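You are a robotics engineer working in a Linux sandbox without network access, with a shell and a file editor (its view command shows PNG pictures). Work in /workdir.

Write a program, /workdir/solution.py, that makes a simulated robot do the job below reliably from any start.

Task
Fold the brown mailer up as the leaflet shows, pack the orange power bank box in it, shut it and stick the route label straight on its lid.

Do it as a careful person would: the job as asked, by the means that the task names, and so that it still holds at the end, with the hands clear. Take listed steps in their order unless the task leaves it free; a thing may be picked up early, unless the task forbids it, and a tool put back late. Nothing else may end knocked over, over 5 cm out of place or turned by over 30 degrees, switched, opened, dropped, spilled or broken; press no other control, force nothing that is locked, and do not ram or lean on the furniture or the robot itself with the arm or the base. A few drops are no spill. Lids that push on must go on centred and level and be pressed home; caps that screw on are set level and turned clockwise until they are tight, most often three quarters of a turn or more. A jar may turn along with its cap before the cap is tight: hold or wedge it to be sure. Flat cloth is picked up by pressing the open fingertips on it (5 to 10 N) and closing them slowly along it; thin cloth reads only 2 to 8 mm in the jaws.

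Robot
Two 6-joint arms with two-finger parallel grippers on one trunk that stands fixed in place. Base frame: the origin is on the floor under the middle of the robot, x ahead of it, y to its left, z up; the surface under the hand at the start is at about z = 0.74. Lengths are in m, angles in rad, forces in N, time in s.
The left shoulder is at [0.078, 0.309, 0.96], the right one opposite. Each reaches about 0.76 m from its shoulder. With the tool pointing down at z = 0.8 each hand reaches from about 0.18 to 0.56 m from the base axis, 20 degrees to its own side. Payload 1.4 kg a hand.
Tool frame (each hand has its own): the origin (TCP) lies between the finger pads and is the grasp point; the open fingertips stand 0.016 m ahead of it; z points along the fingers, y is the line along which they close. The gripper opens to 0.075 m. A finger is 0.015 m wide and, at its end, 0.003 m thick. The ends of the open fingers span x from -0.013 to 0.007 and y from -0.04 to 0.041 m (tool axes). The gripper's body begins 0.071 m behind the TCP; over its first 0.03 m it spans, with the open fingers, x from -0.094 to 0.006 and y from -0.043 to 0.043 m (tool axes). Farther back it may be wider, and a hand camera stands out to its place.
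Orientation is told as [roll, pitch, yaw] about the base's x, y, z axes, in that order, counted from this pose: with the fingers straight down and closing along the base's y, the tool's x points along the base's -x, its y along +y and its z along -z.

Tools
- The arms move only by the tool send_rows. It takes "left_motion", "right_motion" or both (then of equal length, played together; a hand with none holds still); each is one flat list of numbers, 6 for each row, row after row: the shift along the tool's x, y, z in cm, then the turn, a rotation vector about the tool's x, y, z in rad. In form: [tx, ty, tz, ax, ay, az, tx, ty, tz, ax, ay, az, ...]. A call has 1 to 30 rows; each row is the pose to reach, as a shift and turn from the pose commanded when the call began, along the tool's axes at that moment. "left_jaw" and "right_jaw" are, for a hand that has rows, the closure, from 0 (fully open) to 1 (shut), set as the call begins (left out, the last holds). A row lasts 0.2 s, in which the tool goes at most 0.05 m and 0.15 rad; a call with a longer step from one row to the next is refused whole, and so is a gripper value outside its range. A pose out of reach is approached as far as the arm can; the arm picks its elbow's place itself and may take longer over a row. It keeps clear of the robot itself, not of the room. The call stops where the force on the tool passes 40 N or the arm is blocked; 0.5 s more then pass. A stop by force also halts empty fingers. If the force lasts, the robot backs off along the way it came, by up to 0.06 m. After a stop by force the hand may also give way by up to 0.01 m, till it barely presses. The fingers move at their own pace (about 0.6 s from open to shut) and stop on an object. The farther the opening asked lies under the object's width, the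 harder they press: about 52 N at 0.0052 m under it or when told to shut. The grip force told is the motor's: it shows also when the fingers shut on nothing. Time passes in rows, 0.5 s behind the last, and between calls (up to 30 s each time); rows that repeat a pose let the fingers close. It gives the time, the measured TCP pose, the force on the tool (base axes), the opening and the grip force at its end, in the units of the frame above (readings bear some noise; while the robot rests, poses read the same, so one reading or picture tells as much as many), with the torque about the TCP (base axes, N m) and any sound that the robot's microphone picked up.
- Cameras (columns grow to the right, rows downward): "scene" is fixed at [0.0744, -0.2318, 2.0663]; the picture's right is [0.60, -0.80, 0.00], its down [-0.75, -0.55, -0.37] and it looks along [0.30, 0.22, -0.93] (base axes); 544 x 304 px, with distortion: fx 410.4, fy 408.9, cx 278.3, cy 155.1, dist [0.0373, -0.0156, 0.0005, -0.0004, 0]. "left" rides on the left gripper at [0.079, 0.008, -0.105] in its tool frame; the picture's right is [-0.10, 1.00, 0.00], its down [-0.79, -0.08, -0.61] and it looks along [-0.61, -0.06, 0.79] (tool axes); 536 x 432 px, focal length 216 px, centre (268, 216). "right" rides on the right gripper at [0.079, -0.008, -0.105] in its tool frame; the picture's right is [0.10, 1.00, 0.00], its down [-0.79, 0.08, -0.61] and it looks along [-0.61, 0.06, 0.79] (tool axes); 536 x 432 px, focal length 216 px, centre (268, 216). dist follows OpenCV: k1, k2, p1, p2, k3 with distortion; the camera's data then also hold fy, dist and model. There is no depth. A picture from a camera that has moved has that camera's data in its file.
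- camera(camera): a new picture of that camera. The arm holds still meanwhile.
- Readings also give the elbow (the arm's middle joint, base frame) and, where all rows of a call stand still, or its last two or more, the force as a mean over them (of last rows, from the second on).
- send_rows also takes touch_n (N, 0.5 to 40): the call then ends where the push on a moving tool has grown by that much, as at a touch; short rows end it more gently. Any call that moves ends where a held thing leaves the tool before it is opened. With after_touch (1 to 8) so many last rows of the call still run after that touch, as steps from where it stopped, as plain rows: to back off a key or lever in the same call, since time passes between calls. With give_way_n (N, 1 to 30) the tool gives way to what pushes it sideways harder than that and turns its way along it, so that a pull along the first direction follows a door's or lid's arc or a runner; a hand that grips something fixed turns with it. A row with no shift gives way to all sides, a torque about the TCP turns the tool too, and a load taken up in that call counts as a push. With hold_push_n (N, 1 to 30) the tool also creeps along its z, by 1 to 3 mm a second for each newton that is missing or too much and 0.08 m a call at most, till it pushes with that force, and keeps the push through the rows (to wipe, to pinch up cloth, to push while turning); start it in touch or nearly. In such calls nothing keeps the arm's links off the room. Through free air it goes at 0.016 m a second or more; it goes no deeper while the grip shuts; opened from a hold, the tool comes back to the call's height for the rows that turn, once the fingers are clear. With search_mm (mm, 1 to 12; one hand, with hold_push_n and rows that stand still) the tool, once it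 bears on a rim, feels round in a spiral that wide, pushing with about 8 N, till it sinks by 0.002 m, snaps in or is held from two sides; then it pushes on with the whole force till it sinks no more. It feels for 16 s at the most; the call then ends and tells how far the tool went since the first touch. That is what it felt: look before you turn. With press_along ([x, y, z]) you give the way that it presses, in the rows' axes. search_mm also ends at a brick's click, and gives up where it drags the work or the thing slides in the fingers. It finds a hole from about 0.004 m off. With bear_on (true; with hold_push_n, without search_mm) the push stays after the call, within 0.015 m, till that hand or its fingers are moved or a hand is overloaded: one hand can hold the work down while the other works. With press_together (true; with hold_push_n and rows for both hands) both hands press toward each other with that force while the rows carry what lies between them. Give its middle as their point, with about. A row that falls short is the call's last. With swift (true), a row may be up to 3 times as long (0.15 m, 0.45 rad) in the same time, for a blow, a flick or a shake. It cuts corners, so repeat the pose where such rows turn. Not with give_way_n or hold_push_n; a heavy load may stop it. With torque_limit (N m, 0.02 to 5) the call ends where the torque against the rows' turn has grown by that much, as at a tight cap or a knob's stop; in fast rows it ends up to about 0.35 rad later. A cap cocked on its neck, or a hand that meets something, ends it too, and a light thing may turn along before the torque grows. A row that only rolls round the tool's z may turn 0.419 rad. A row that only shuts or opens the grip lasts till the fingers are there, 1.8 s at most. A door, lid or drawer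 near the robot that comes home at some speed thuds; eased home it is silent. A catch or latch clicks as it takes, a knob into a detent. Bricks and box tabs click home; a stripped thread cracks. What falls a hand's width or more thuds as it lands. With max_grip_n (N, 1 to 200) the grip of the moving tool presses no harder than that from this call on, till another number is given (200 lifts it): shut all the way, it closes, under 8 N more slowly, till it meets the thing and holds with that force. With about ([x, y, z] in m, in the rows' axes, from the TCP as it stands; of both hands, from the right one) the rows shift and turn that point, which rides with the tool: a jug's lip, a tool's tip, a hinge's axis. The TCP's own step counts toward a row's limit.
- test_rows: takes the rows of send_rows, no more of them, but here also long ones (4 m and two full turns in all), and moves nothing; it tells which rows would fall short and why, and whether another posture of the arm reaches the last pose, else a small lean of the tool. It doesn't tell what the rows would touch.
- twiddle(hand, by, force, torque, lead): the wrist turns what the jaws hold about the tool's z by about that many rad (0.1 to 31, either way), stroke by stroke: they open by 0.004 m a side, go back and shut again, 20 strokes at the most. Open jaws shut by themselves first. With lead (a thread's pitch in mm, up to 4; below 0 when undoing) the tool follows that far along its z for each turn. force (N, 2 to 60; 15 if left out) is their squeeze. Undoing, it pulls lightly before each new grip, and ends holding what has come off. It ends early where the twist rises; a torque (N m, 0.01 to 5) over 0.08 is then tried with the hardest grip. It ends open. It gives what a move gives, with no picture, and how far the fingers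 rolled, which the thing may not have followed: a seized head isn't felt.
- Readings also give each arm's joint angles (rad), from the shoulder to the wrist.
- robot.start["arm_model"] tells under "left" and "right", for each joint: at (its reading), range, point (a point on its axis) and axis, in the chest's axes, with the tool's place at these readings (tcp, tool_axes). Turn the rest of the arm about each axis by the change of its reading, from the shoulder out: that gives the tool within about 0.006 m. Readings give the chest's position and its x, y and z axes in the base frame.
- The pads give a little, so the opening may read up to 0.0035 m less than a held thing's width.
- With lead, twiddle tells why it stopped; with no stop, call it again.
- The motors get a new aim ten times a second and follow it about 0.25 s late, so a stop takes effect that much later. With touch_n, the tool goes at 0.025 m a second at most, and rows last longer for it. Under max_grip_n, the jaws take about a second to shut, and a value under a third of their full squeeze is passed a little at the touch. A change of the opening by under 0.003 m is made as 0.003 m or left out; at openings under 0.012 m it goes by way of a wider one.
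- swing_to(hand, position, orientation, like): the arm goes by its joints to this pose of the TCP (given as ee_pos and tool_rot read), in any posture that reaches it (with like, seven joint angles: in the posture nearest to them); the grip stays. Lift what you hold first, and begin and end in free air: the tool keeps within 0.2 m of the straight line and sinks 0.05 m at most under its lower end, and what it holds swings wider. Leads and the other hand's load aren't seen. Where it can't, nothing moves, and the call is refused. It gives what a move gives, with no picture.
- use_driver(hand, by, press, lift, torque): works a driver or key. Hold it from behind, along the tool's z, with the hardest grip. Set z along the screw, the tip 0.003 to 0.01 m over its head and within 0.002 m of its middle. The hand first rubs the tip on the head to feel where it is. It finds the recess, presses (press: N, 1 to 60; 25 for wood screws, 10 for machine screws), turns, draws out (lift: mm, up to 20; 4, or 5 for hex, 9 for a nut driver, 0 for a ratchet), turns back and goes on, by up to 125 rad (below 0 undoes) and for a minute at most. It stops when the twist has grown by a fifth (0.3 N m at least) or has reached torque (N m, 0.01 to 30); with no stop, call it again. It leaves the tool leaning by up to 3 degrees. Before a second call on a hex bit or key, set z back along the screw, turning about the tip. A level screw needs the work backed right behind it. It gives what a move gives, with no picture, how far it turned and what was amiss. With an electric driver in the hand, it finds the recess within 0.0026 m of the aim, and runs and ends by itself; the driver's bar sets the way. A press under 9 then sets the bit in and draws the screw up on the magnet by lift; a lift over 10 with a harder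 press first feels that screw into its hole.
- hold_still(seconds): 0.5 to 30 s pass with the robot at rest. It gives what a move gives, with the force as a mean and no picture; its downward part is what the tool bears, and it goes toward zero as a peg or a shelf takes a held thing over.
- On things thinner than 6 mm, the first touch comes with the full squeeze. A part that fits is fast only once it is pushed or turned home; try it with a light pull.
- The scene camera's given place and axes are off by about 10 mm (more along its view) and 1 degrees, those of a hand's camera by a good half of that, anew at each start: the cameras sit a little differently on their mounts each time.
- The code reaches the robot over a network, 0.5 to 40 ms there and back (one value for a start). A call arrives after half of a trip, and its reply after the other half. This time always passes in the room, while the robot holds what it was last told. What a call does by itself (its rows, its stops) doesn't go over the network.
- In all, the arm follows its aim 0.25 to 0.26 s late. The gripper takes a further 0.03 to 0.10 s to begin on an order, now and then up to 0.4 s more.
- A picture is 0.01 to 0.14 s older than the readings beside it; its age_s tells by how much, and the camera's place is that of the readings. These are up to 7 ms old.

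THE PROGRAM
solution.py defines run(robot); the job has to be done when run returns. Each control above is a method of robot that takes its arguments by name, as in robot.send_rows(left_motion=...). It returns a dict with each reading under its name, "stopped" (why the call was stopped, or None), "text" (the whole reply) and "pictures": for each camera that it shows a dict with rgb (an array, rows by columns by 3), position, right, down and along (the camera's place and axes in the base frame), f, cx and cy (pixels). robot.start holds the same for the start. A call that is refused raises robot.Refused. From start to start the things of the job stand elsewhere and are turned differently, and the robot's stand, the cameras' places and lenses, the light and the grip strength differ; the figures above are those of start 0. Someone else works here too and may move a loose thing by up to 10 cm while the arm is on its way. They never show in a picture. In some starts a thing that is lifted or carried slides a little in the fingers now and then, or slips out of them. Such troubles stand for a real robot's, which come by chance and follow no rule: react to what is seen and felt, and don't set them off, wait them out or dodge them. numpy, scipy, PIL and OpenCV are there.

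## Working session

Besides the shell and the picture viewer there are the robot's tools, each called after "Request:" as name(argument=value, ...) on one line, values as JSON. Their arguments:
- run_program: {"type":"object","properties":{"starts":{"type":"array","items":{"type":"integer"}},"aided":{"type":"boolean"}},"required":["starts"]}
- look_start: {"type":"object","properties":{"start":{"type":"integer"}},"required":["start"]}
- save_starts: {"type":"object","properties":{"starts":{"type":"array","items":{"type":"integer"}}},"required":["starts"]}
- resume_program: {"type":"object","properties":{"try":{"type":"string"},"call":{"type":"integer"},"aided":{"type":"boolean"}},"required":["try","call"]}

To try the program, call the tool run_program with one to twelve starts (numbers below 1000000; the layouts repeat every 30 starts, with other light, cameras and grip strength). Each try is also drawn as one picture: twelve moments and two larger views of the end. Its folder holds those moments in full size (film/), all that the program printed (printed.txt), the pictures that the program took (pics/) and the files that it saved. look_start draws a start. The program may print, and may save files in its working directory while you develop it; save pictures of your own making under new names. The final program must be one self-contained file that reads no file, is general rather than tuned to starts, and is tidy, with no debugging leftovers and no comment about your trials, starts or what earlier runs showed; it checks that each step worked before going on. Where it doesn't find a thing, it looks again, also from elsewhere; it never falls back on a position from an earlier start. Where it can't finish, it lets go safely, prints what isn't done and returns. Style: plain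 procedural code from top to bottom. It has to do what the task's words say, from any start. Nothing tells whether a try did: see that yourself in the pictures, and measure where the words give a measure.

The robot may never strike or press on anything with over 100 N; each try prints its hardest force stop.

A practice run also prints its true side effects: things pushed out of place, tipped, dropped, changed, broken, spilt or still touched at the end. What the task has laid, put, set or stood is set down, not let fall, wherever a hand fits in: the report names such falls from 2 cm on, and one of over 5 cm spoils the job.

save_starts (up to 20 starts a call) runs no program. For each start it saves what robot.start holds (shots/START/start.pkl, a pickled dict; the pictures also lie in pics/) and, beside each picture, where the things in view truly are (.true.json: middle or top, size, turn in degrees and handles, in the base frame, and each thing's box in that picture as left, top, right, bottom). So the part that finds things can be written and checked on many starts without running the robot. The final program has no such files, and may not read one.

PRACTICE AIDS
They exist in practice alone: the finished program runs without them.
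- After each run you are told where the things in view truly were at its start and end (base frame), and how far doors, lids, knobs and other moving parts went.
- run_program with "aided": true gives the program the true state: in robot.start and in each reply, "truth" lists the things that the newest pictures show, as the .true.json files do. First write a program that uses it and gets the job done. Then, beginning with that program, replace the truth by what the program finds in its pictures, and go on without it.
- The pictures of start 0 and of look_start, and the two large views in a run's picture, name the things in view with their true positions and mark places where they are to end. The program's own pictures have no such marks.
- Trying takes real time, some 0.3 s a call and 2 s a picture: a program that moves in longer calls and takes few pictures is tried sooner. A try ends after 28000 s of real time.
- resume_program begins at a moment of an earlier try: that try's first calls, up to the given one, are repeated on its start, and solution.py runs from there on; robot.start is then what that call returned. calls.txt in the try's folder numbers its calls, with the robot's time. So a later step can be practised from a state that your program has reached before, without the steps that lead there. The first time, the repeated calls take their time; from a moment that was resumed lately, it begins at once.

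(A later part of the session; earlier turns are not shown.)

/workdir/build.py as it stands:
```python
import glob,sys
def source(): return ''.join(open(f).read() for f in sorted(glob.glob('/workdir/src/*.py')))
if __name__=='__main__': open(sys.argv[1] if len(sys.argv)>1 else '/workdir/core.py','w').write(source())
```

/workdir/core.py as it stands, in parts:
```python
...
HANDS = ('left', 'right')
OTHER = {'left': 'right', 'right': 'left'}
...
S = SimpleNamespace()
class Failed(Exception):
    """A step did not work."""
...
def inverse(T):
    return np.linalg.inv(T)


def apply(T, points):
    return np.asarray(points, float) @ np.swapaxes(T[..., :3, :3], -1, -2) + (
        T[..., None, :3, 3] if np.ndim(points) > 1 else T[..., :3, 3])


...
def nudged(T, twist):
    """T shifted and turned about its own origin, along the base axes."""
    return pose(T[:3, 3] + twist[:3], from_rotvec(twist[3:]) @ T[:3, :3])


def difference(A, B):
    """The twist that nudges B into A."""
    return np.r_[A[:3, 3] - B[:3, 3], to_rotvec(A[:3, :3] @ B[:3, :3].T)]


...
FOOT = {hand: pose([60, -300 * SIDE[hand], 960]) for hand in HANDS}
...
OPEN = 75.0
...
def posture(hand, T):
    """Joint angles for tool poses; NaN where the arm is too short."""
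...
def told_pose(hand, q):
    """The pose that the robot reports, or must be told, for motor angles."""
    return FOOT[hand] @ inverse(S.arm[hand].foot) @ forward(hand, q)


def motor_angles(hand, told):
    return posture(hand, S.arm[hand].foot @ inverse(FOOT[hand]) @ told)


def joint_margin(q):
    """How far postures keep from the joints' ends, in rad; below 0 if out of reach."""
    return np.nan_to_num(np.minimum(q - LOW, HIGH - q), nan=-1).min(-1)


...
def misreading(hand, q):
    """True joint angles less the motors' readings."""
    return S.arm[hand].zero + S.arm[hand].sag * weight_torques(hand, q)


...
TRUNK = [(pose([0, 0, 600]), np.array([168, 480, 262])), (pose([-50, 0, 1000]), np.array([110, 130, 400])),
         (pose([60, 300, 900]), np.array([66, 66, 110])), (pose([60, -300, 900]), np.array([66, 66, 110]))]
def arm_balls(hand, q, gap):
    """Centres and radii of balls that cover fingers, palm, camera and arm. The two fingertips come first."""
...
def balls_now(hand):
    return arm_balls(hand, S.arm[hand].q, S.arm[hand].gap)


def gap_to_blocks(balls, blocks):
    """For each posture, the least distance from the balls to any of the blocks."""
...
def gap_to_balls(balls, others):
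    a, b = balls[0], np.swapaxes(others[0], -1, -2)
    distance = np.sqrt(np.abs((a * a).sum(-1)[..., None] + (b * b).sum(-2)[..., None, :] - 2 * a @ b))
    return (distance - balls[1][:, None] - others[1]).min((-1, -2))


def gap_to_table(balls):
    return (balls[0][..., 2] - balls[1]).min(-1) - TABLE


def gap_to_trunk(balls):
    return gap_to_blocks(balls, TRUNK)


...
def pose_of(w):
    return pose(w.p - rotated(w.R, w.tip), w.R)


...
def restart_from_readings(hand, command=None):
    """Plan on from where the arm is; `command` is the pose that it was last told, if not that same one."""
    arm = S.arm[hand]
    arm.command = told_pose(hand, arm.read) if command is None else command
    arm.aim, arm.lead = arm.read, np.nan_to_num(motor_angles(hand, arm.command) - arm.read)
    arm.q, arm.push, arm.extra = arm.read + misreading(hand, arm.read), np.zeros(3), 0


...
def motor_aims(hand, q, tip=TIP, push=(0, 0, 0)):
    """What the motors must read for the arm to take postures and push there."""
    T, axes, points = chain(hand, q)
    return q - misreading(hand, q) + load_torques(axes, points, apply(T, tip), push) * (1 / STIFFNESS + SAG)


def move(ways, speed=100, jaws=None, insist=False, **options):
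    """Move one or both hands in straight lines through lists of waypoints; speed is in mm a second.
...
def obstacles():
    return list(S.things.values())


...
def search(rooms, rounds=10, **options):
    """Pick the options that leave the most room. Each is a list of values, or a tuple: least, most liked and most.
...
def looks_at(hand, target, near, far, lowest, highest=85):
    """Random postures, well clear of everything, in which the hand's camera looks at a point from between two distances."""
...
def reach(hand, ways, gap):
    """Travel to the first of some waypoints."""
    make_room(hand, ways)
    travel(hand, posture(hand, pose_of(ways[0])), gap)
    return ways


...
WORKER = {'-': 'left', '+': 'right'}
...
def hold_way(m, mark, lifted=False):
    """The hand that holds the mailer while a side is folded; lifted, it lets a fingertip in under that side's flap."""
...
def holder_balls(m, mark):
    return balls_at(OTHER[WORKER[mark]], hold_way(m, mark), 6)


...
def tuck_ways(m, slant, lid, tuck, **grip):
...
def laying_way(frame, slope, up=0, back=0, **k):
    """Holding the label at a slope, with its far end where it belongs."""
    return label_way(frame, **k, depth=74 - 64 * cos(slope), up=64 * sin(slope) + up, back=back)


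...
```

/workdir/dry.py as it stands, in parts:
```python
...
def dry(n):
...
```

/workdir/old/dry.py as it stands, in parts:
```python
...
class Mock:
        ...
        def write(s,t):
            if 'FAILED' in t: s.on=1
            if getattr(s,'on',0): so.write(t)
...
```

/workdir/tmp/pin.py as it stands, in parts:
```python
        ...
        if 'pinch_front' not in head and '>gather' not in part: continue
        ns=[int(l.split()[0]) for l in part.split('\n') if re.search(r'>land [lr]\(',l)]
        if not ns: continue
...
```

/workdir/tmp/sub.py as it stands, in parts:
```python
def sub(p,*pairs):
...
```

```bash
cd /workdir; cat dry.py harness.py; cat tmp/lg.sh; cat tmp/sub.py; ls runs | tail -30
```

```text
"""dev only: the whole job against a robot that does as told"""
import sys,os,pickle,json,traceback
os.environ['OMP_NUM_THREADS']='1'
import harness,core
from harness import *
ROOMS=pickle.load(open('/workdir/tmp/rooms.pkl','rb'))
class Mock:
    class Refused(Exception): pass
    def __init__(s,n):
        st=pickle.load(open(f'/workdir/shots/{n}/start.pkl','rb')); st['text']=''
        s.start=st; s.r=dict(st); s.t=0; s.seen={0}; s.gap={h:75 for h in HANDS}; s.last=False
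        s.T={h:pose(np.array(st[h+'_ee_pos'])*1e3,Rotation.from_euler('xyz',st[h+'_tool_rot']).as_matrix()@DOWN) for h in HANDS}
    def warn(s,t):
        l=where()
        if l not in s.seen: s.seen.add(l); print('  !',D.n+1,l,t)
    def set(s,h,T):
        s.T[h]=T; q=motor_angles(h,T); o=OTHER[h]
        if joint_margin(q)<-.006: s.warn(f'range {h} {np.round(q,2).tolist()}'); return
        b=arm_balls(h,q,s.gap[h]); g=gap_to_trunk(b); d=gap_to_balls(b,arm_balls(o,motor_angles(o,s.T[o]),s.gap[o])); e=gap_to_blocks(b,obstacles())
        if g<0 or d<9 or e<-3: s.warn(f'{h} trunk {g:.0f} hands {d:.0f} things {e:.0f}')
        if s.last: T=told_pose(h,S.arm[h].aim); q=S.arm[h].aim
        s.r[h+'_ee_pos']=list(T[:3,3]/1e3); s.r[h+'_tool_rot']=list(Rotation.from_matrix(T[:3,:3]@DOWN).as_euler('xyz')); s.r[h+'_joint angles']=list(np.insert(q,2,0))
        s.r[h+'_finger_gap']=s.gap[h]/1e3
    def swing_to(s,hand,position,orientation,like=None): s.set(hand,pose(np.array(position)*1e3,Rotation.from_euler('xyz',orientation).as_matrix()@DOWN)); return s.out(2)
    def out(s,t): s.t+=t; s.r['t']=s.t; return dict(s.r)
    def send_rows(s,**k):
        T0=dict(s.T); R={h:np.reshape(k[h+'_motion'],(-1,6)) for h in HANDS if h+'_motion' in k}; n=len(next(iter(R.values()))); w=where()
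        assert all(np.isfinite(r).all() for r in R.values()),w
        for h in R:
            if h+'_jaw' in k: s.gap[h]=max((1-k[h+'_jaw'])*75,0 if 'grasp' not in w else 49 if 'bank' in w else 9 if 'seize_side' in w else 2)
        s.r['text']='heard: click' if 'roll_side' in w else ''
        for i in range(n):
            s.last=i==n-1
            for h in R: s.set(h,T0[h]@pose(R[h][i,:3]*10,from_rotvec(R[h][i,3:])))
        return s.out(n*.2+.5)
    def hold_still(s,seconds): return s.out(seconds)
def dry(n):
    r=ROOMS[n]; os.makedirs(f'/workdir/tmp/dry/{n}',exist_ok=True); os.chdir(f'/workdir/tmp/dry/{n}'); open('log.txt','w')
    def calibrate():
        for h in HANDS: park(h)
        S.table=r['table']; S.edges=GRID[S.table].min(0)[:2],GRID[S.table].max(0)[:2]
        S.things=dict(leaflet=(r['leaflet']@LEAFLET_AT,LEAFLET),feeder=(r['label']@FEEDER_AT,FEEDER),bank=(r['bank'],BANK)); S.mailer=mailer(r['box'],FLAT)
    def observe(folds=None,shift=2.5,eyes=()):
        folds=dict(folds or {}); folds.update({'lid':(90,14)} if folds.get('lid',(0,))[0]==72 else {}); m=S.mailer=folded(S.mailer,{k:a for k,(a,_) in folds.items()}|S.fixed); doubts={k:d for k,(_,d) in folds.items() if k not in S.fixed}
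        if eyes and max(doubts.values(),default=0)>4: take_best_view(eyes,m,doubts)
    core.calibrate=calibrate; core.observe=observe; core.look=lambda c:None; core.find_bank=lambda v,T=None:r['bank'] if T is None else T; core.find_label=lambda v,T,s:T
    m=Mock(n); main(m)
    print(n,' '.join(''.join(w[:2] for w in l.split()[2].split('_'))+(l.split()[3] if '(' in l.split()[3] else '') for l in open('log.txt') if l.startswith('==') and 'carry' in l or 'shove' in l and l.startswith('==')),'low:',[l.split()[1] for l in open('log.txt') if l.startswith('    plan') and int(l.split()[1])<8],'t=%.0f calls=%d cpu=%.0f mb=%.0f'%(m.t,D.n,time.process_time(),__import__('resource').getrusage(0).ru_maxrss/1e3))
if __name__=='__main__': dry(int(sys.argv[1]))
"""dev only: logs against the truth, snapshots for resume"""
import pickle,glob,copy,sys,time,os,traceback,io
import core
from core import *
np.set_printoptions(precision=0,suppress=True,linewidth=200)
TN={'front':'front wall','back':'back wall','lid':'lid','tuck':'tuck flap'}
for m,s in (('+','right '),('-','left ')):
    for a,b in (('front ear','front ear'),('back ear','back ear'),('outer','outer wall'),('top','wall top'),('inner','inner wall'),('wing','lid wing')): TN[a+m]=s+b
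def short(k): return (''.join(w[0] for w in k.split()) if ' ' in k else k[:2])+(k[-1] if k[-1] in '+-' else '')
def true_mailer(T):
    t=T['brown mailer']; return mailer(on_table(*np.array(t['centre'][:2])*1e3,t['yaw']),{k:T.get('brown mailer '+TN[k],{}).get('now',0.) for k in NAMES[1:]})
def I(a): return '('+','.join('%.0f'%v for v in np.ravel(a))+')'
D=SimpleNamespace(n=0,t=0,truth={},fresh=set(),pics=[],snaps={},last={},box=None,obs=[],moves=[],dry=False,stop=None)
def log(*a):
    with open('log.txt','a') as f: print(*a,file=f)
def where():
    fr=[f for f in traceback.extract_stack() if f.filename.endswith('core.py')]
    fr=[f for f in fr if f.name not in ('run','do_job','until','attempt','<lambda>') and not f.name.startswith('work_on')]
    return '>'.join(f'{f.name}:{f.lineno}' for f in fr[:1])+''.join('>'+f.name for f in fr[1:] if f.name!='send')
def changes():
    if 'brown mailer' not in D.truth: return ''
    m=true_mailer(D.truth); out=[f'{short(k)}={v:.0f}' for k,v in m.folds.items() if abs(v-D.last.get(k,0))>1.5 and not D.last.update({k:v})]
    if D.box is None: D.box=m.box
    d=inverse(D.box)@m.box
    if np.abs(d[:2,3]).max()>2 or abs(yaw_of(d))>1.5: out.append('box'+I([*d[:2,3],yaw_of(d)])); D.box=m.box
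    t=D.truth['brown mailer']
    if t['tilt']>1: out.append('tilt%d'%t['tilt'])
    for k,name in (('orange power bank box','bank'),('route label','label')):
        if k in D.truth:
            t=D.truth[k]; v=np.r_[np.array(t['centre'])*1e3,t['yaw'],t['tilt']]
            if np.abs(v-D.last.get(k,0)).max()>2.5: out.append(name+I(v)); D.last[k]=v
    return ' '.join(out)
class Spy:
    def __init__(s,rb): s.rb=rb; s.start=rb.start; s.Refused=rb.Refused; s.take(rb.start)
    def take(s,r):
        if r.get('truth'): D.fresh={t['name'] for t in r['truth']}
        for t in r.get('truth',[]): D.truth[t['name']]=t
        D.t=r.get('t',D.t)
    def __getattr__(s,name):
        def f(**k):
            r=getattr(s.rb,name)(**k); D.n+=name!='test_rows'; s.take(r); notes=[l[:120] for l in r.get('text','').split('\n') if re.search('heard|out of reach|stopped',l)]
            hs=[h for h in HANDS if h+'_motion' in k]; tips=[]
            for h in hs:
                arm=S.arm[h]; keep=arm.read; arm.read=np.array(r[h+'_joint angles'])[JOINTS]
                if 'brown mailer' in D.truth: tips.append(h[0]+I(apply(inverse(true_mailer(D.truth).box)@tool_pose(h),TIP))+'e'+I(apply(tool_pose(h),TIP)-apply(forward(h,arm.q),TIP))+'g%.0f/%.0f'%(r[h+'_finger_gap']*1e3,r[h+'_finger_force']))
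                D.moves.append(dict(n=D.n,hand=h,aim=arm.aim.copy(),lead=np.copy(arm.lead),read=arm.read,push=arm.push,where=where(),rows=len(k[h+'_motion'])//6,stop=r['stopped'])); L=np.abs(arm.aim+arm.lead-arm.read)
                if L.max()>.1 and tips: tips[-1]+=' L%d:%.0f'%(L.argmax(),L.max()*100)
                arm.read=keep
            c=changes()
            if name!='camera' or c: log(' ',D.n,where(),*tips,c,*notes)
            if name=='camera':
                c=k['camera']; p=dict(r['pictures'][c]); p['rgb']=cv2.imencode('.png',np.asarray(p['rgb']))[1]
                D.pics.append(dict(n=D.n,camera=c,picture=p,T=S.scene if c=='scene' else tool_pose(c)@S.arm[c].mount,truth=copy.deepcopy(D.truth),fresh=set(D.fresh),where=where()))
            return r
        return f
def state():
    d={k:v for k,v in vars(S).items() if k not in ('robot','last_step','failed_step')}; d['arm']={h:SimpleNamespace(**{k:v for k,v in vars(a).items() if k!='lens'}) for h,a in S.arm.items()}
    return copy.deepcopy(d)
def snap(): D.snaps[D.n]=dict(S=state(),truth=copy.deepcopy(D.truth),t=D.t)
def save(): pickle.dump(D.snaps,open('snaps.pkl','wb')); pickle.dump(D.moves,open('moves.pkl','wb')); pickle.dump(dict(pics=D.pics,obs=D.obs),open('pics.pkl','wb'))
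def wrap_fn(name,make): setattr(core,name,make(getattr(core,name)))
def errors():
    if 'brown mailer' not in D.truth: return ''
    t=true_mailer(D.truth); d=inverse(t.box)@S.mailer.box
    return 'err'+I([*d[:2,3],yaw_of(d)])+' '+' '.join(f"{short(k)}{v:.0f}/{S.mailer.folds[k]:.0f}"+('' if 'brown mailer '+TN[k] in D.fresh else '?') for k,v in t.folds.items() if abs(v-S.mailer.folds[k])>3.5 or k=='front' and v<30)
class Stop(Exception): pass
def _attempt(f):
    def g(step,*a):
        if D.stop and D.stop(step.__name__,a): raise Stop()
        snap(); log('==',D.n,step.__name__,*[I([*x[:2,3],yaw_of(x)]) if np.ndim(x) else x for x in a],'at',I([*S.mailer.box[:2,3],yaw_of(S.mailer.box)]),'t=%.0f cpu=%.0f'%(D.t,time.process_time())); f(step,*a)
    return g
def _observe(f):
    def g(*a,**k):
        n=D.n
        try: f(*a,**k)
        finally: log('  obs',D.n,''.join(p['camera'][0] for p in D.pics if p['n']>n),errors())
    return g
def _track(f):
    def g(views,m,spread):
        r=f(views,m,spread); D.obs.append(dict(n=D.n,count=len(views),box=m.box,folds=m.folds,spread=spread,fit=(r.mailer.box,r.mailer.folds)))
        mf=[misfit(v,r.mailer) for v in views]
        if max(mf)>.02 or r.count<80: log('    fit',r.count,np.round(mf,3).tolist())
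        return r
    return g
def _agreed(f):
    def g(p):
        os_=p.options if isinstance(p.options,tuple) else [p.options]
        log('    plan %.0f'%p.room,*[f'{k}={v:.0f}' for o in os_ for k,v in (o if isinstance(o,dict) else {'_':o}).items()]); return f(p)
    return g
def _solve(f):
    def g(s,t,b):
        r=f(s,t,b)
        if len(t)==2 and r>1.1: pickle.dump((s,t,b,S.arm),open('badcal.pkl','wb'))
        if len(t)==2: log('    calibration',len(s),[v is not None for v in t.values()],'misfit %.2f'%r,errors())
        return r
    return g
def _print(*a): print(D.n,*a); log('!!',D.n,*a)
def install():
    for n,w in (('attempt',_attempt),('observe',_observe),('track_mailer',_track),('agreed',_agreed),('solve_calibration',_solve)): wrap_fn(n,w)
    core.print=_print
def stages(first):
    fs=[core.fold_walls,core.fold_sides,core.pack_and_shut,core.label_lid]
    return lambda: [f() for f in fs[first:]]
def main(robot,res=None,stop=None,job=None):
    install(); D.stop=stop; spy=Spy(robot)
    try:
        if not res: core.run(spy)
        else:
            d=pickle.load(open(f'/workdir/runs/{res[0]}/snaps.pkl','rb'))[res[1]]; D.n=res[1]; now=dict(D.truth); D.truth={**d['truth'],**now}
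            st=pickle.load(open('/workdir/shots/%d/start.pkl'%(int(res[0].split('start')[1])%30),'rb'))
            vars(S).update(d['S']); S.robot=spy; S.last_step=S.failed_step=None
            for h in HANDS: S.arm[h].lens=view_of(st['pictures'][h],h,S.arm[h].mount)
            if 'fixed' not in d['S']:
                S.fixed={}
                for mk,v in S.locked.items():
                    if v: note_locked(mk)
                if S.mailer.folds['lid']>77: S.fixed|={'lid': 90.5, 'tuck': 88, 'wing+': 90, 'wing-': 90}
                S.mailer=folded(S.mailer,S.fixed)
            old={h:S.arm[h].read for h in HANDS}; take_readings(robot.start); log('resumed: joints differ %.0f'%(max(np.abs(old[h]-S.arm[h].read).max() for h in HANDS)*1e3),errors())
            try: (job or core.do_job)(); print('Done.')
            except Failed as e: _print('Not done:',e)
    except Stop: snap(); log('== stop',D.n,'t=%.0f cpu=%.0f'%(D.t,time.process_time()))
    finally:
        snap(); save(); log('end',D.n,'t=%.0f cpu=%.0f'%(D.t,time.process_time()))
        os.system('cp /workdir/core.py .')
# lg.sh run start from to
awk -v a=$3 -v b=$4 '{n=($1=="=="||$1=="!!"||$1=="obs")?$2:$1; if(n+0>0)c=n+0; if(c>=a&&c<=b)print}' /workdir/runs/$1_start$2/log.txt | sed -E 's/>(reach|approach|travel|observe|take_best_view)//g; s/>move//; s/^ +//' | cut -c1-${5:-170}
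def sub(p,*pairs):
    p='/workdir/src/'+[f for f in __import__('os').listdir('/workdir/src') if f.startswith(p)][0] if '/' not in p else p
    s=open(p).read()
    for a,b in pairs:
        assert a in s,(p,a)
        assert s.count(a)==1,(p,a,s.count(a))
        s=s.replace(a,b)
    open(p,'w').write(s)
078_start1
079_start1
080_start1
081_start1
082_start1
083_start1
084_start1
085_start1
086_start1
087_start1
088_start1
089_start10
089_start2
089_start22
089_start7
090_start7
091_start7
092_start7
093_start12
093_start15
093_start20
093_start21
093_start5
093_start9
094_start21
094_start5
095_start21
095_start5
096_start21
096_start5
```

```bash
cd /workdir; sed -n 1,75p src/a_geometry.py; grep -h "out of reach" runs/09[3-6]*/calls.txt runs/09[3-6]*/printed.txt 2>/dev/null | cut -c1-420 | sort | uniq | shuf -n 8 --random-source=core.py; ls runs/093_start5; grep -n "def wake_up" -A22 src/f_calibrate.py
```

```text
"""Fold the mailer, pack the power bank in it, shut it and stick the label on its lid.

Lengths are in mm and forces in N. Joint angles are in rad, all other angles in degrees.
"""
import functools
import itertools
import re
from types import SimpleNamespace

import cv2
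import numpy as np
from scipy.ndimage import map_coordinates
from scipy.optimize import least_squares
from scipy.sparse import csr_matrix
from scipy.sparse.csgraph import dijkstra
from scipy.spatial.transform import Rotation

HANDS = ('left', 'right')
OTHER = {'left': 'right', 'right': 'left'}
TABLE = 740.0
X, Y, Z = np.eye(3)

# What the program knows about the robot and the room; run() fills it in.
S = SimpleNamespace()


class Failed(Exception):
    """A step did not work."""


# ---------------------------------------------------------------- geometry

def cos(degrees):
    return np.cos(np.radians(degrees))


def sin(degrees):
    return np.sin(np.radians(degrees))


def tan(degrees):
    return np.tan(np.radians(degrees))


def unit(v):
    return np.asarray(v, float) / np.linalg.norm(v, axis=-1, keepdims=True)


def wrap(degrees, period=360):
    return (degrees + period / 2) % period - period / 2


def from_rotvec(v):
    return Rotation.from_rotvec(v).as_matrix()


def to_rotvec(R):
    return Rotation.from_matrix(R).as_rotvec()


def spin(axis, radians):
    """Rotation matrices about a unit axis, for one angle or many."""
    K = np.array([[0, -axis[2], axis[1]], [axis[2], 0, -axis[0]], [-axis[1], axis[0], 0]])
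    a = np.asarray(radians, float)[..., None, None]
    return np.eye(3) + np.sin(a) * K + (1 - np.cos(a)) * (K @ K)


def turn(axis, degrees):
    return spin(axis, np.radians(degrees))


def pose(p, R=np.eye(3)):
    p = np.asarray(p, float)
    T = np.zeros(np.broadcast_shapes(p.shape[:-1], R.shape[:-2]) + (4, 4))
    T[..., :3, :3], T[..., :3, 3], T[..., 3, 3] = R, p, 1
[12, 0, 0, 0, 0, 0] [0.1731, 0.1447, 0.8283] ["left hand out of reach, approached as far as the arm can: row 3 (row 3: the arm would meet the robot's body; short by 0.026 m and 0.0 rad)"]
[0, 6, 0, 0, 0, 0] [0.1758, 0.1588, 0.8339] ["left hand out of reach, approached as far as the arm can: row 2 (row 2: the arm would meet the robot's body; short by 0.018 m and 0.0 rad)"]
[11, -6, 0, 0, 0, 0] [0.1757, 0.1583, 0.8338] ["left hand out of reach, approached as far as the arm can: row 1 (row 1: the arm would meet the robot's body; short by 0.042 m and 0.0 rad)"]
[0, 6, 0, 0, 0, 0] [0.1744, 0.1439, 0.8276] ["left hand out of reach, approached as far as the arm can: row 2 (row 2: the arm would meet the robot's body; short by 0.019 m and 0.0 rad)"]
[12, 0, 0, 0, 0, 0] [0.1783, 0.1582, 0.8374] ["left hand out of reach, approached as far as the arm can: row 3 (row 3: the arm would meet the robot's body; short by 0.019 m and 0.0 rad)"]
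[11, -6, 0, 0, 0, 0] [0.1742, 0.1435, 0.8276] ["left hand out of reach, approached as far as the arm can: row 1 (row 1: the arm would meet the robot's body; short by 0.04 m and 0.0 rad)"]
calls.txt
core.py
film
film.png
log.txt
moves.pkl
pics
pics.pkl
printed.txt
snaps.pkl
solution.py
8:def wake_up(robot):
9-    S.robot, S.arm, S.things, S.fixed, S.clicks, S.failures = robot, {}, {}, {}, 0, 0
10-    S.scene = lens_pose(robot.start['pictures']['scene'])
11-    S.mailer = mailer(pose([0, 0, -1e4]), FLAT)
12-    for hand in HANDS:
13-        S.arm[hand] = SimpleNamespace(foot=FOOT[hand], zero=np.zeros(6), sag=SAG, friction=FRICTION, load=NO_LOAD,
14-                                      busy=False, lost=False)
15-    take_readings(robot.start)
16-    for hand in HANDS:
17-        arm, picture = S.arm[hand], robot.start['pictures'][hand]
18-        arm.mount = arm.given_mount = inverse(told_pose(hand, arm.read)) @ lens_pose(picture)
19-        arm.lens = view_of(picture, hand, arm.mount)
20-        restart_from_readings(hand)
21-        arm.lost = True
22-
23-
24-def view_from(hand, T):
25-    """The geometry of the view that a hand's camera has at a tool pose."""
26-    return SimpleNamespace(**{**vars(S.arm[hand].lens), 'T': T @ S.arm[hand].mount})
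27-
28-
29-def viewing_postures(hand, count):
30-    """Postures, as unlike as may be, from which the hand's camera sees much of the blank."""
```

```bash
cd /workdir; sed -n 75,125p src/a_geometry.py; grep -h "out of reach" runs/093*/log.txt | cut -c1-330 | head -30; head -c 1500 runs/093_start9/calls.txt; grep -h "short by" runs/09[4-6]*/printed.txt | grep -v "would meet the robot's body" | cut -c1-400 | head
```

```text
    T[..., :3, :3], T[..., :3, 3], T[..., 3, 3] = R, p, 1
    return T


def on_table(x, y, yaw):
    return pose(np.stack(np.broadcast_arrays(x, y, TABLE), -1), turn(Z, yaw))


def yaw_of(T):
    return np.degrees(np.arctan2(T[1, 0], T[0, 0]))


def inverse(T):
    return np.linalg.inv(T)


def apply(T, points):
    return np.asarray(points, float) @ np.swapaxes(T[..., :3, :3], -1, -2) + (
        T[..., None, :3, 3] if np.ndim(points) > 1 else T[..., :3, 3])


def rotated(R, v):
    return (R @ v[..., None])[..., 0]


def nudged(T, twist):
    """T shifted and turned about its own origin, along the base axes."""
    return pose(T[:3, 3] + twist[:3], from_rotvec(twist[3:]) @ T[:3, :3])


def difference(A, B):
    """The twist that nudges B into A."""
    return np.r_[A[:3, 3] - B[:3, 3], to_rotvec(A[:3, :3] @ B[:3, :3].T)]


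def pointing(fingers, camera_side, roll=0):
    """Tool axes from the way the fingers point and the side that the camera is on, before a roll."""
    z = unit(fingers)
    y = unit(np.cross(z, camera_side))
    y = y * cos(roll) + np.cross(z, y) * sin(roll)
    return np.stack(np.broadcast_arrays(np.cross(y, z), y, z), -1)


def mix(a, b, share):
    return a + (b - a) * share


# ---------------------------------------------------------------- the mailer's shape
# Mailer frame: origin under the middle of its base, x to its right, y toward the lid.
# A name ending in + or - is the panel on the +x or -x side.

  358 fold_sides:2551>roll_side>seat_tab>move l(-82,3,14)e(1,-3,-0)g14/6 L3:15  left hand out of reach, approached as far as the arm can: row 1 (row 1: the arm would meet the robot's body; short by 0.
  361 fold_sides:2551>with_both_hands>back_off>move l(-93,-7,-2)e(18,12,-61)g34/0 L3:26  left hand out of reach, approached as far as the arm can: row 1 (row 1: the arm would meet the robot's body; short by 0.
  362 fold_sides:2551>with_both_hands>back_off>move r(50,-54,34)e(-1,-10,-4)g3/26  right hand out of reach, approached as far as the arm can: row 1 (row 1: the arm would meet the other arm; short by 0.00
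  365 fold_sides:2551>with_both_hands>back_off>move l(-102,-8,-2)e(21,15,-55)g53/0 L1:25  left hand out of reach, approached as far as the arm can: row 1 (row 1: the arm would meet the robot's body; short by 0.
  368 fold_sides:2551>with_both_hands>back_off>move r(49,-58,29)e(-10,18,-58)g23/0 L3:19  right hand out of reach, approached as far as the arm can: row 1 (row 1: the arm would meet the other arm; short by 0.02
  372 fold_sides:2551>roll_side>move l(-235,-4,40)e(-5,7,34)g0/39 L3:19  left hand out of reach, approached as far as the arm can: row 1 (row 1: the arm would meet the robot's body; short by 0.
  373 fold_sides:2551>with_both_hands>back_off>move l(-235,-2,36)e(1,1,0)g0/39  left hand out of reach, approached as far as the arm can: row 1 (row 1: the arm would meet the robot's body; short by 0.
  375 fold_sides:2551>with_both_hands>back_off>set_jaws r(48,-53,41)e(5,4,3)g23/0 fr=83 ba=90 right hand out of reach, approached as far as the arm can: row 1 (row 1: the arm can't take that pose from this posture;
  376 fold_sides:2551>with_both_hands>back_off>move l(-235,-5,36)e(0,1,-1)g0/40  left hand out of reach, approached as far as the arm can: row 1 (row 1: the arm would meet the robot's body; short by 0.
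  550 fold_sides:2551>roll_side>reach>travel l(-230,6,46)e(6,1,10)g0/39 L5:11 ou-=31 left hand out of reach, approached as far as the arm can: row 9 (row 9: the arm would meet the robot's body; short by 0.
  551 fold_sides:2551>with_both_hands>back_off>move l(-232,7,44)e(1,1,-1)g0/40  left hand out of reach, approached as far as the arm can: row 1 (row 1: the arm would meet the robot's body; short by 0.
  555 fold_sides:2551>with_both_hands>back_off>move l(-232,3,43)e(-1,1,-1)g0/39  left hand out of reach, approached as far as the arm can: row 1 (row 1: the arm would meet the robot's body; short by 0.
  556 fold_sides:2551>with_both_hands>back_off>move l(-232,3,44)e(-1,0,-0)g0/40  left hand out of reach, approached as far as the arm can: row 1 (row 1: the arm would meet the robot's body; short by 0.
  572 fold_sides:2551>roll_side>reach>travel l(-240,4,37)e(-2,7,1)g0/38  left hand out of reach, approached as far as the arm can: row 15 (row 15: the arm would meet the robot's body; short by 
  573 fold_sides:2551>with_both_hands>back_off>move l(-237,6,38)e(3,-0,1)g0/39  left hand out of reach, approached as far as the arm can: row 1 (row 1: the arm would meet the robot's body; short by 0.
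  577 fold_sides:2551>with_both_hands>back_off>move l(-237,3,37)e(-0,-0,0)g0/39  left hand out of reach, approached as far as the arm can: row 1 (row 1: the arm would meet the robot's body; short by 0.
  578 fold_sides:2551>with_both_hands>back_off>move l(-237,3,37)e(0,1,-0)g0/40  left hand out of reach, approached as far as the arm can: row 1 (row 1: the arm would meet the robot's body; short by 0.
  595 fold_sides:2551>roll_side>reach>travel l(-241,1,37)e(-2,8,0)g0/39  left hand out of reach, approached as far as the arm can: row 15 (row 15: the arm would meet the robot's body; short by 
  596 fold_sides:2551>with_both_hands>back_off>move l(-238,4,38)e(3,1,1)g0/39  left hand out of reach, approached as far as the arm can: row 1 (row 1: the arm would meet the robot's body; short by 0.
  600 fold_sides:2551>with_both_hands>back_off>move l(-237,-0,38)e(-0,-1,1)g0/39  left hand out of reach, approached as far as the arm can: row 1 (row 1: the arm would meet the robot's body; short by 0.
  601 fold_sides:2551>with_both_hands>back_off>move l(-237,-0,38)e(-0,-1,1)g0/39  left hand out of reach, approached as far as the arm can: row 1 (row 1: the arm would meet the robot's body; short by 0.
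  618 fold_sides:2551>roll_side>reach>travel l(-239,-1,36)e(-5,5,-0)g0/39  left hand out of reach, approached as far as the arm can: row 15 (row 15: the arm would meet the robot's body; short by 
  619 fold_sides:2551>with_both_hands>back_off>move l(-236,1,38)e(4,-1,1)g0/40  left hand out of reach, approached as far as the arm can: row 1 (row 1: the arm would meet the robot's body; short by 0.
  623 fold_sides:2551>with_both_hands>back_off>move l(-237,-1,36)e(-1,1,-1)g0/39  left hand out of reach, approached as far as the arm can: row 1 (row 1: the arm would meet the robot's body; short by 0.
  624 fold_sides:2551>with_both_hands>back_off>move l(-237,-0,36)e(0,1,-1)g0/39  left hand out of reach, approached as far as the arm can: row 1 (row 1: the arm would meet the robot's body; short by 0.
  649 fold_sides:2551>roll_side>move l(-234,-2,40)e(-3,4,34)g0/39 L3:19  left hand out of reach, approached as far as the arm can: row 1 (row 1: the arm would meet the robot's body; short by 0.
  650 fold_sides:2551>with_both_hands>back_off>move l(-234,-1,36)e(0,1,-0)g0/39  left hand out of reach, approached as far as the arm can: row 1 (row 1: the arm would meet the robot's body; short by 0.
  654 fold_sides:2551>with_both_hands>back_off>move l(-233,-5,35)e(-1,-0,-0)g0/39  left hand out of reach, approached as far as the arm can: row 1 (row 1: the arm would meet the robot's body; short by 0.
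  655 fold_sides:2551>with_both_hands>back_off>move l(-233,-5,35)e(-0,-1,-0)g0/39  left hand out of reach, approached as far as the arm can: row 1 (row 1: the arm would meet the robot's body; short by 0.
  671 fold_sides:2551>roll_side>reach>travel l(-247,9,39)e(3,17,3)g0/39 L3:10  left hand out of reach, approached as far as the arm can: row 15 (row 15: the arm would meet the robot's body; short by 
1 2.0 s send_rows
2 2.7 s swing_to
3 4.7 s send_rows
4 5.4 s swing_to
5 5.5 s camera
6 5.5 s camera
7 5.8 s camera
8 5.9 s camera
9 7.5 s camera
10 11.6 s send_rows
11 12.6 s hold_still
12 12.7 s camera
13 17.0 s send_rows
14 18.0 s hold_still
15 18.1 s camera
16 21.6 s send_rows
17 22.6 s hold_still
18 22.7 s camera
19 25.9 s send_rows
20 27.0 s hold_still
21 27.0 s camera
22 33.3 s send_rows
23 34.3 s hold_still
24 34.4 s camera
25 38.6 s send_rows
26 39.6 s hold_still
27 39.7 s camera
28 43.8 s send_rows
29 44.8 s hold_still
30 44.8 s camera
31 49.8 s send_rows
32 50.9 s hold_still
33 50.9 s camera
34 55.6 s send_rows
35 56.6 s hold_still
36 56.6 s camera
37 60.1 s send_rows
38 61.2 s hold_still
39 61.2 s camera
40 67.3 s send_rows
41 73.7 s send_rows
42 74.8 s hold_still
43 74.8 s camera
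44 78.3 s send_rows
45 79.3 s hold_still
46 79.3 s camera
47 82.8 s send_rows
48 83.8 s hold_still
49 83.9 s camera
50 88.5 s send_rows
51 89.6 s hold_still
52 89.6 s camera
53 92.7 s send_rows
54 93.7 s hold_still
55 93.8 s camera
56 96.5 s send_rows
57 97.5 s hold_still
58 97.5 s camera
59 100.9 s send_rows
60 102.0 s hold_still
61 102.0 s camera
62 108.0 s send_rows
63 109.0 s hold_still
64 109.0 s camera
65 113.5 s send_rows
66 114.6 s hold_still
67 114.6 s camera
68 117.9 s send_rows
69 118.9 s hold_still
70 119.0 s camera
71 126.4 s send_rows
72 126.5 s camera
73 130.1 s camera
74 130.2 s camera
75 130.4 s camera
76 130.6 s camera
77 132.3 s camera
78 138.4 s send_rows
79 138.4 s ca
```

```bash
cd /workdir; cp -r src tmp/src_0722; PYTHONPATH=tmp python - <<'E'
from sub import sub
sub('b_',('''def gap_to_trunk(balls):
    return gap_to_blocks(balls, TRUNK)
''','''def gap_to_trunk(balls):
    return gap_to_blocks(balls, TRUNK)


def stance(hand, q, aims, gap):
    """An arm's balls twice: where it is, and where the robot reckons it to be from what it was told."""
    centres, radii = arm_balls(hand, aims, gap)
    return arm_balls(hand, q, gap), (apply(FOOT[hand] @ inverse(S.arm[hand].foot), centres), radii)


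def as_one(stances):
    """Many stances of an arm merged into one that covers them all."""
    return [(centres.reshape(-1, 3), np.resize(radii, centres.size // 3)) for centres, radii in stances]


def stance_now(hand):
    arm = S.arm[hand]
    return as_one(stance(hand, arm.q, np.array([arm.read, arm.aim + arm.lead]), arm.gap))


def gap_between(own, other):
    """How much nearer two arms may come before they touch, or before the robot refuses."""
    return np.minimum(gap_to_balls(own[0], other[0]) - 7, gap_to_balls(own[1], other[1]) - 12)


def gap_to_body(own):
    return np.minimum(gap_to_trunk(own[0]) - 4, gap_to_trunk(own[1]) - 15)
'''))
sub('c_',('''def send(aims, jaws=None, **options):''','''def where_it_fell_short(hand, poses, text):
    """The command that a call left a hand with, when one of its rows could not be finished."""
    row = int(re.search(r'out of reach.*?row (\\d+)', text)[1])
    short = re.search(hand + r' hand out of reach.*?short by ([\\d.]+) m and ([\\d.]+) rad', text)
    step = difference(poses[row - 1], poses[row])
    lacking = 1e3 * float(short[1]) + 300 * float(short[2]) if short else 0
    return nudged(poses[row], step * min(1, lacking / (np.linalg.norm(step[:3]) + 300 * np.linalg.norm(step[3:]) + 0.1)))


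def send(aims, jaws=None, **options):'''),
('''        if reply['stopped'] or 'out of reach' in reply['text']:
            halted = HANDS if reply['stopped'] else aims
            for hand in halted:
                S.arm[hand].command, S.arm[hand].lost = told_pose(hand, S.arm[hand].read), True
            cut = re.search(r'row (\\d+).*held thing left', reply['stopped'] or '')
''','''        if reply['stopped']:
            for hand in HANDS:
                S.arm[hand].command, S.arm[hand].lost = told_pose(hand, S.arm[hand].read), True
            cut = re.search(r'row (\\d+).*held thing left', reply['stopped'])
'''),
('''            for hand in halted:
                restart_from_readings(hand)
            raise Failed(reply['stopped'] or 'the arm fell short of a pose')
''','''            for hand in HANDS:
                restart_from_readings(hand)
            raise Failed(reply['stopped'])
        if 'out of reach' in reply['text']:
            for hand in aims:
                restart_from_readings(hand)
                S.arm[hand].command, S.arm[hand].lost = where_it_fell_short(hand, poses[hand][first:], reply['text']), True
            raise Failed('the arm fell short of a pose')
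'''),
('''    balls = arm_balls(hand, q, gap)
    return np.minimum.reduce([gap_to_table(balls), gap_to_trunk(balls) - 10, gap_to_blocks(balls, blocks),
                              gap_to_balls(balls, balls_now(OTHER[hand])) - 8])
''','''    own = stance(hand, q, q - misreading(hand, q), gap)
    return np.minimum.reduce([gap_to_table(own[0]), gap_to_blocks(own[0], blocks), gap_to_body(own),
                              gap_between(own, stance_now(OTHER[hand]))])
'''),
('''    if joint_margin(goal) < -0.03:
        raise Failed(f'the {hand} hand cannot reach its goal')
''','''    if arm.busy and not len(arm.load):
        raise Failed(f'the {hand} hand has not let go')
    if joint_margin(goal) < -0.03:
        raise Failed(f'the {hand} hand cannot reach its goal')
'''),
('''    balls, told = arm_balls(hand, q, gap), arm_balls(hand, aims, gap)
''','''    balls, _ = own = stance(hand, q, aims, gap)
'''),
("gap_to_trunk(told) - 8,","gap_to_body(own),"),
("rooms += [gap_to_balls(balls, other) - 8, gap_to_balls(told, other) - 16]","rooms.append(gap_between(own, other))"),
('''def balls_at(hand, w, gap):
    """Balls that cover an arm at a waypoint, both where it is and where it is told to be."""
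    q = posture(hand, pose_of(w))
    centres, radii = arm_balls(hand, np.array([q, motor_aims(hand, q, w.tip, w.push)]), gap)
    return np.vstack(centres), np.tile(radii, 2)
''','''def stance_at(hand, ways, gap):
    """A stance that covers an arm at each of some waypoints, before it pushes there and while it does."""
    q = posture(hand, np.array([pose_of(w) for w in ways]))
    pushing = [motor_aims(hand, at, w.tip, w.push) for at, w in zip(q, ways) if w.push.any()]
    return as_one(stance(hand, q, np.vstack([motor_aims(hand, q)] + pushing), gap))
'''))
sub('g_',('''    near = min(gap_to_balls(balls_at(hand, w, OPEN), balls_now(other)) for w in ways) < 40
    if near and not S.arm[other].busy:
''','''    if not S.arm[other].busy and gap_between(stance_at(hand, ways, OPEN), stance_now(other)) < 32:
'''),
('''        move({hand: [retreats[np.argmax((joint_margin(q) > 0) & (np.nan_to_num(np.minimum(
            gap_to_trunk(arm_balls(hand, q, arm.gap)), gap_to_balls(arm_balls(hand, q, arm.gap), balls_now(OTHER[hand])))) > 12))]]}, 60)
''','''        own = stance(hand, q, motor_aims(hand, q), arm.gap)
        rooms = np.minimum.reduce([300 * joint_margin(q), gap_to_body(own), gap_between(own, stance_now(OTHER[hand]))])
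        move({hand: [retreats[np.argmax(np.nan_to_num(rooms, nan=-300).clip(max=4))]]}, 60)
'''),
('''    choices = [(hand, q) for hand in hands for q in looks_at(hand, target, 170, 330, 12, highest)[:70 // len(hands)]]
''','''    choices = [(hand, q) for hand in hands if not S.arm[hand].busy
               for q in looks_at(hand, target, 170, 330, 12, highest)[:70 // len(hands)]]
'''))
sub('h_',('''            body = apply(T, [(0, 0, -20), (-60, 0, -80), (60, 0, -105), (-44, 0, -170)]), np.full(4, 45)
''','''            told = FOOT[hand] @ inverse(S.arm[hand].foot) @ T
            body = apply(told, [(0, 0, -20), (-60, 0, -80), (60, 0, -105), (-44, 0, -170)]), np.full(4, 45)
'''))
sub('j_',('''def holder_balls(m, mark):
    return balls_at(OTHER[WORKER[mark]], hold_way(m, mark), 6)
''','''def holder_stance(m, mark):
    return stance_at(OTHER[WORKER[mark]], [hold_way(m, mark)], 6)
'''),("blocks, holder_balls(m, mark))","blocks, holder_stance(m, mark))"),("'tuck'), holder_balls(m, mark))","'tuck'), holder_stance(m, mark))"),
("k['lean'], 14, 10, 12)], 10) + 8]","k['lean'], 13, 10, 16)], 10) + 8]"),("balls_now(OTHER[hand])","stance_now(OTHER[hand])"))
sub('l_',("balls_at(OTHER[WORKER[mark]], tuck_ways(m, **holding)[-1], 3))","stance_at(OTHER[WORKER[mark]], tuck_ways(m, **holding)[-1:], 3))"),
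("balls_at('left', others[j], 0)","stance_at('left', [others[j]], 0)"))
sub('m_',('''    centres, radii = zip(*[balls_at('right', laying_way(frame, 8, up, back, **holding.options), 12)
                           for up, back in ((4, 0), (40, 0), (40, 35))])     # to rise at all, it must be told to rise far
    other = np.vstack(centres), np.hstack(radii)
''','''    other = stance_at('right', [laying_way(frame, 8, up, back, **holding.options)
                                for up, back in ((4, 0), (40, 0), (40, 35))], 12)     # to rise at all, it must be told to rise far
'''))
E
grep -n "balls_at\|balls_now" src/*.py; python - <<'E'
import re
s=open('/workdir/dry.py').read()
s=s.replace("b=arm_balls(h,q,s.gap[h]); g=gap_to_trunk(b); d=gap_to_balls(b,arm_balls(o,motor_angles(o,s.T[o]),s.gap[o])); e=gap_to_blocks(b,obstacles())",
"b,t=stance(h,q,q,s.gap[h]); qo=motor_angles(o,s.T[o]); g=gap_to_trunk(t); d=gap_to_balls(t,stance(o,qo,qo,s.gap[o])[1]); e=gap_to_blocks(b,obstacles())")
s=s.replace("if g<0 or d<9 or e<-3","if g<9 or d<9 or e<-3")
open('/workdir/dry.py','w').write(s)
E
python build.py; time python dry.py 9
```

```text
src/b_arm.py:129:def balls_now(hand):
src/g_observe.py:51:    seen = ~hidden(eye, edges.points, (own[0][:18], own[1][:18] + 3)) & ~hidden(eye, edges.points, balls_now(OTHER[hand]))
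src/m_label.py:49:    costs = [hidden(eye, corners, balls_now('right')).sum() - 2 * unit(eye - near[:3, 3])[2] for eye in cameras]
312 The label lies 0 mm and 0 degrees off its place.
312 Done.
9 cabyfr(410,60,0) cabyfr(450,120,-65) cabysi(410,200,-92) cabysi(425,130,-82) low: [] t=674 calls=317 cpu=76 mb=347
real	1m18.266s
user	1m13.367s
sys	0m2.743s
```

```bash
cd /workdir; sed -i 's/>land \[lr\]/>land>move [lr]/' tmp/pin.py; python tmp/pin.py 089 093 2>&1 | cut -c1-250; for r in $(ls runs | cut -d_ -f1 | uniq | sed -n 30,88p); do python tmp/pin.py $r 2>/dev/null| sed "s/^/ /" | cut -c1-250; done
```

```text
089_start10 left [ 0.68  0.74  1.75  0.36  1.42 -0.42] ['18'] 434.0 P15/22 P19/22 P26/22 G36/17:40N G49/17
089_start2 left [0.24 0.82 1.6  0.68 1.54 0.19] ['0'] 401.0 P10/23 P21/23 P28/23 G29/18:40N P31/23 G50/19 G50/17
089_start22 left [0.99 0.86 1.51 0.76 1.56 0.08] ['0'] 398.0 P4/24 P-/24 P19/24 P26/23 G50/19
089_start7 left [0.79 1.05 1.12 0.82 1.57 0.06] ['5'] 490.0 P10/24 P19/23 P26/23 G50/18
093_start12 right [ 0.42  1.1   1.05  0.8   1.2  -0.95] ['27'] 511.0 P-/24:blk P5/27:blk P19/25 P21/23:blk P27/23 G47/20:oper grip G50/19
093_start15 left [0.19 1.26 0.87 0.84 1.16 1.89] ['-24'] 589.0 P3/22:blk P7/42:blk P7/34:blk P8/21:blk P8/22:blk P6/21:blk P6/22:blk P6/24:blk P7/22:blk
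093_start20 left [-0.02  0.94  1.36  0.88  1.56 -0.87] ['0'] 418.0 P8/23 P21/23 P28/23 G50/17 G51/18
093_start21 left [0.04 0.41 2.4  0.38 1.52 0.51] ['5'] 226.0 P8/24 P20/24 P28/23 G50/19 G50/17
093_start5 right [0.68 0.41 2.36 0.33 1.56 1.76] ['0'] 305.0 P-/24:short P-/26:short P-/27:40N P-/27:40N P-/28:40N P17/24 P23/25 P23/25 G24/19:e fingers
093_start9 left [ 0.48  0.43  2.32  0.34  1.59 -0.74] ['0'] 269.0 P10/23 P20/22 P27/21 G50/17
 076_start1 left [0.46 0.79 1.64 0.52 1.56 0.43] ['-8'] 437.0 P-/22 P8/21 P20/23 P26/21 G51/18 G51/18
 076_start23 left [0.42 0.47 2.26 0.44 1.58 1.28] ['0'] 263.0 P17/24 P27/25 G50/20
 076_start4 right [ 0.41  1.06  1.12  0.72  1.48 -0.26] ['17'] 501.0 P15/23 P24/22 G51/17
 089_start10 left [ 0.68  0.74  1.75  0.36  1.42 -0.42] ['18'] 434.0 P15/22 P19/22 P26/22 G36/17:40N G49/17
 089_start2 left [0.24 0.82 1.6  0.68 1.54 0.19] ['0'] 401.0 P10/23 P21/23 P28/23 G29/18:40N P31/23 G50/19 G50/17
 089_start22 left [0.99 0.86 1.51 0.76 1.56 0.08] ['0'] 398.0 P4/24 P-/24 P19/24 P26/23 G50/19
 089_start7 left [0.79 1.05 1.12 0.82 1.57 0.06] ['5'] 490.0 P10/24 P19/23 P26/23 G50/18
```

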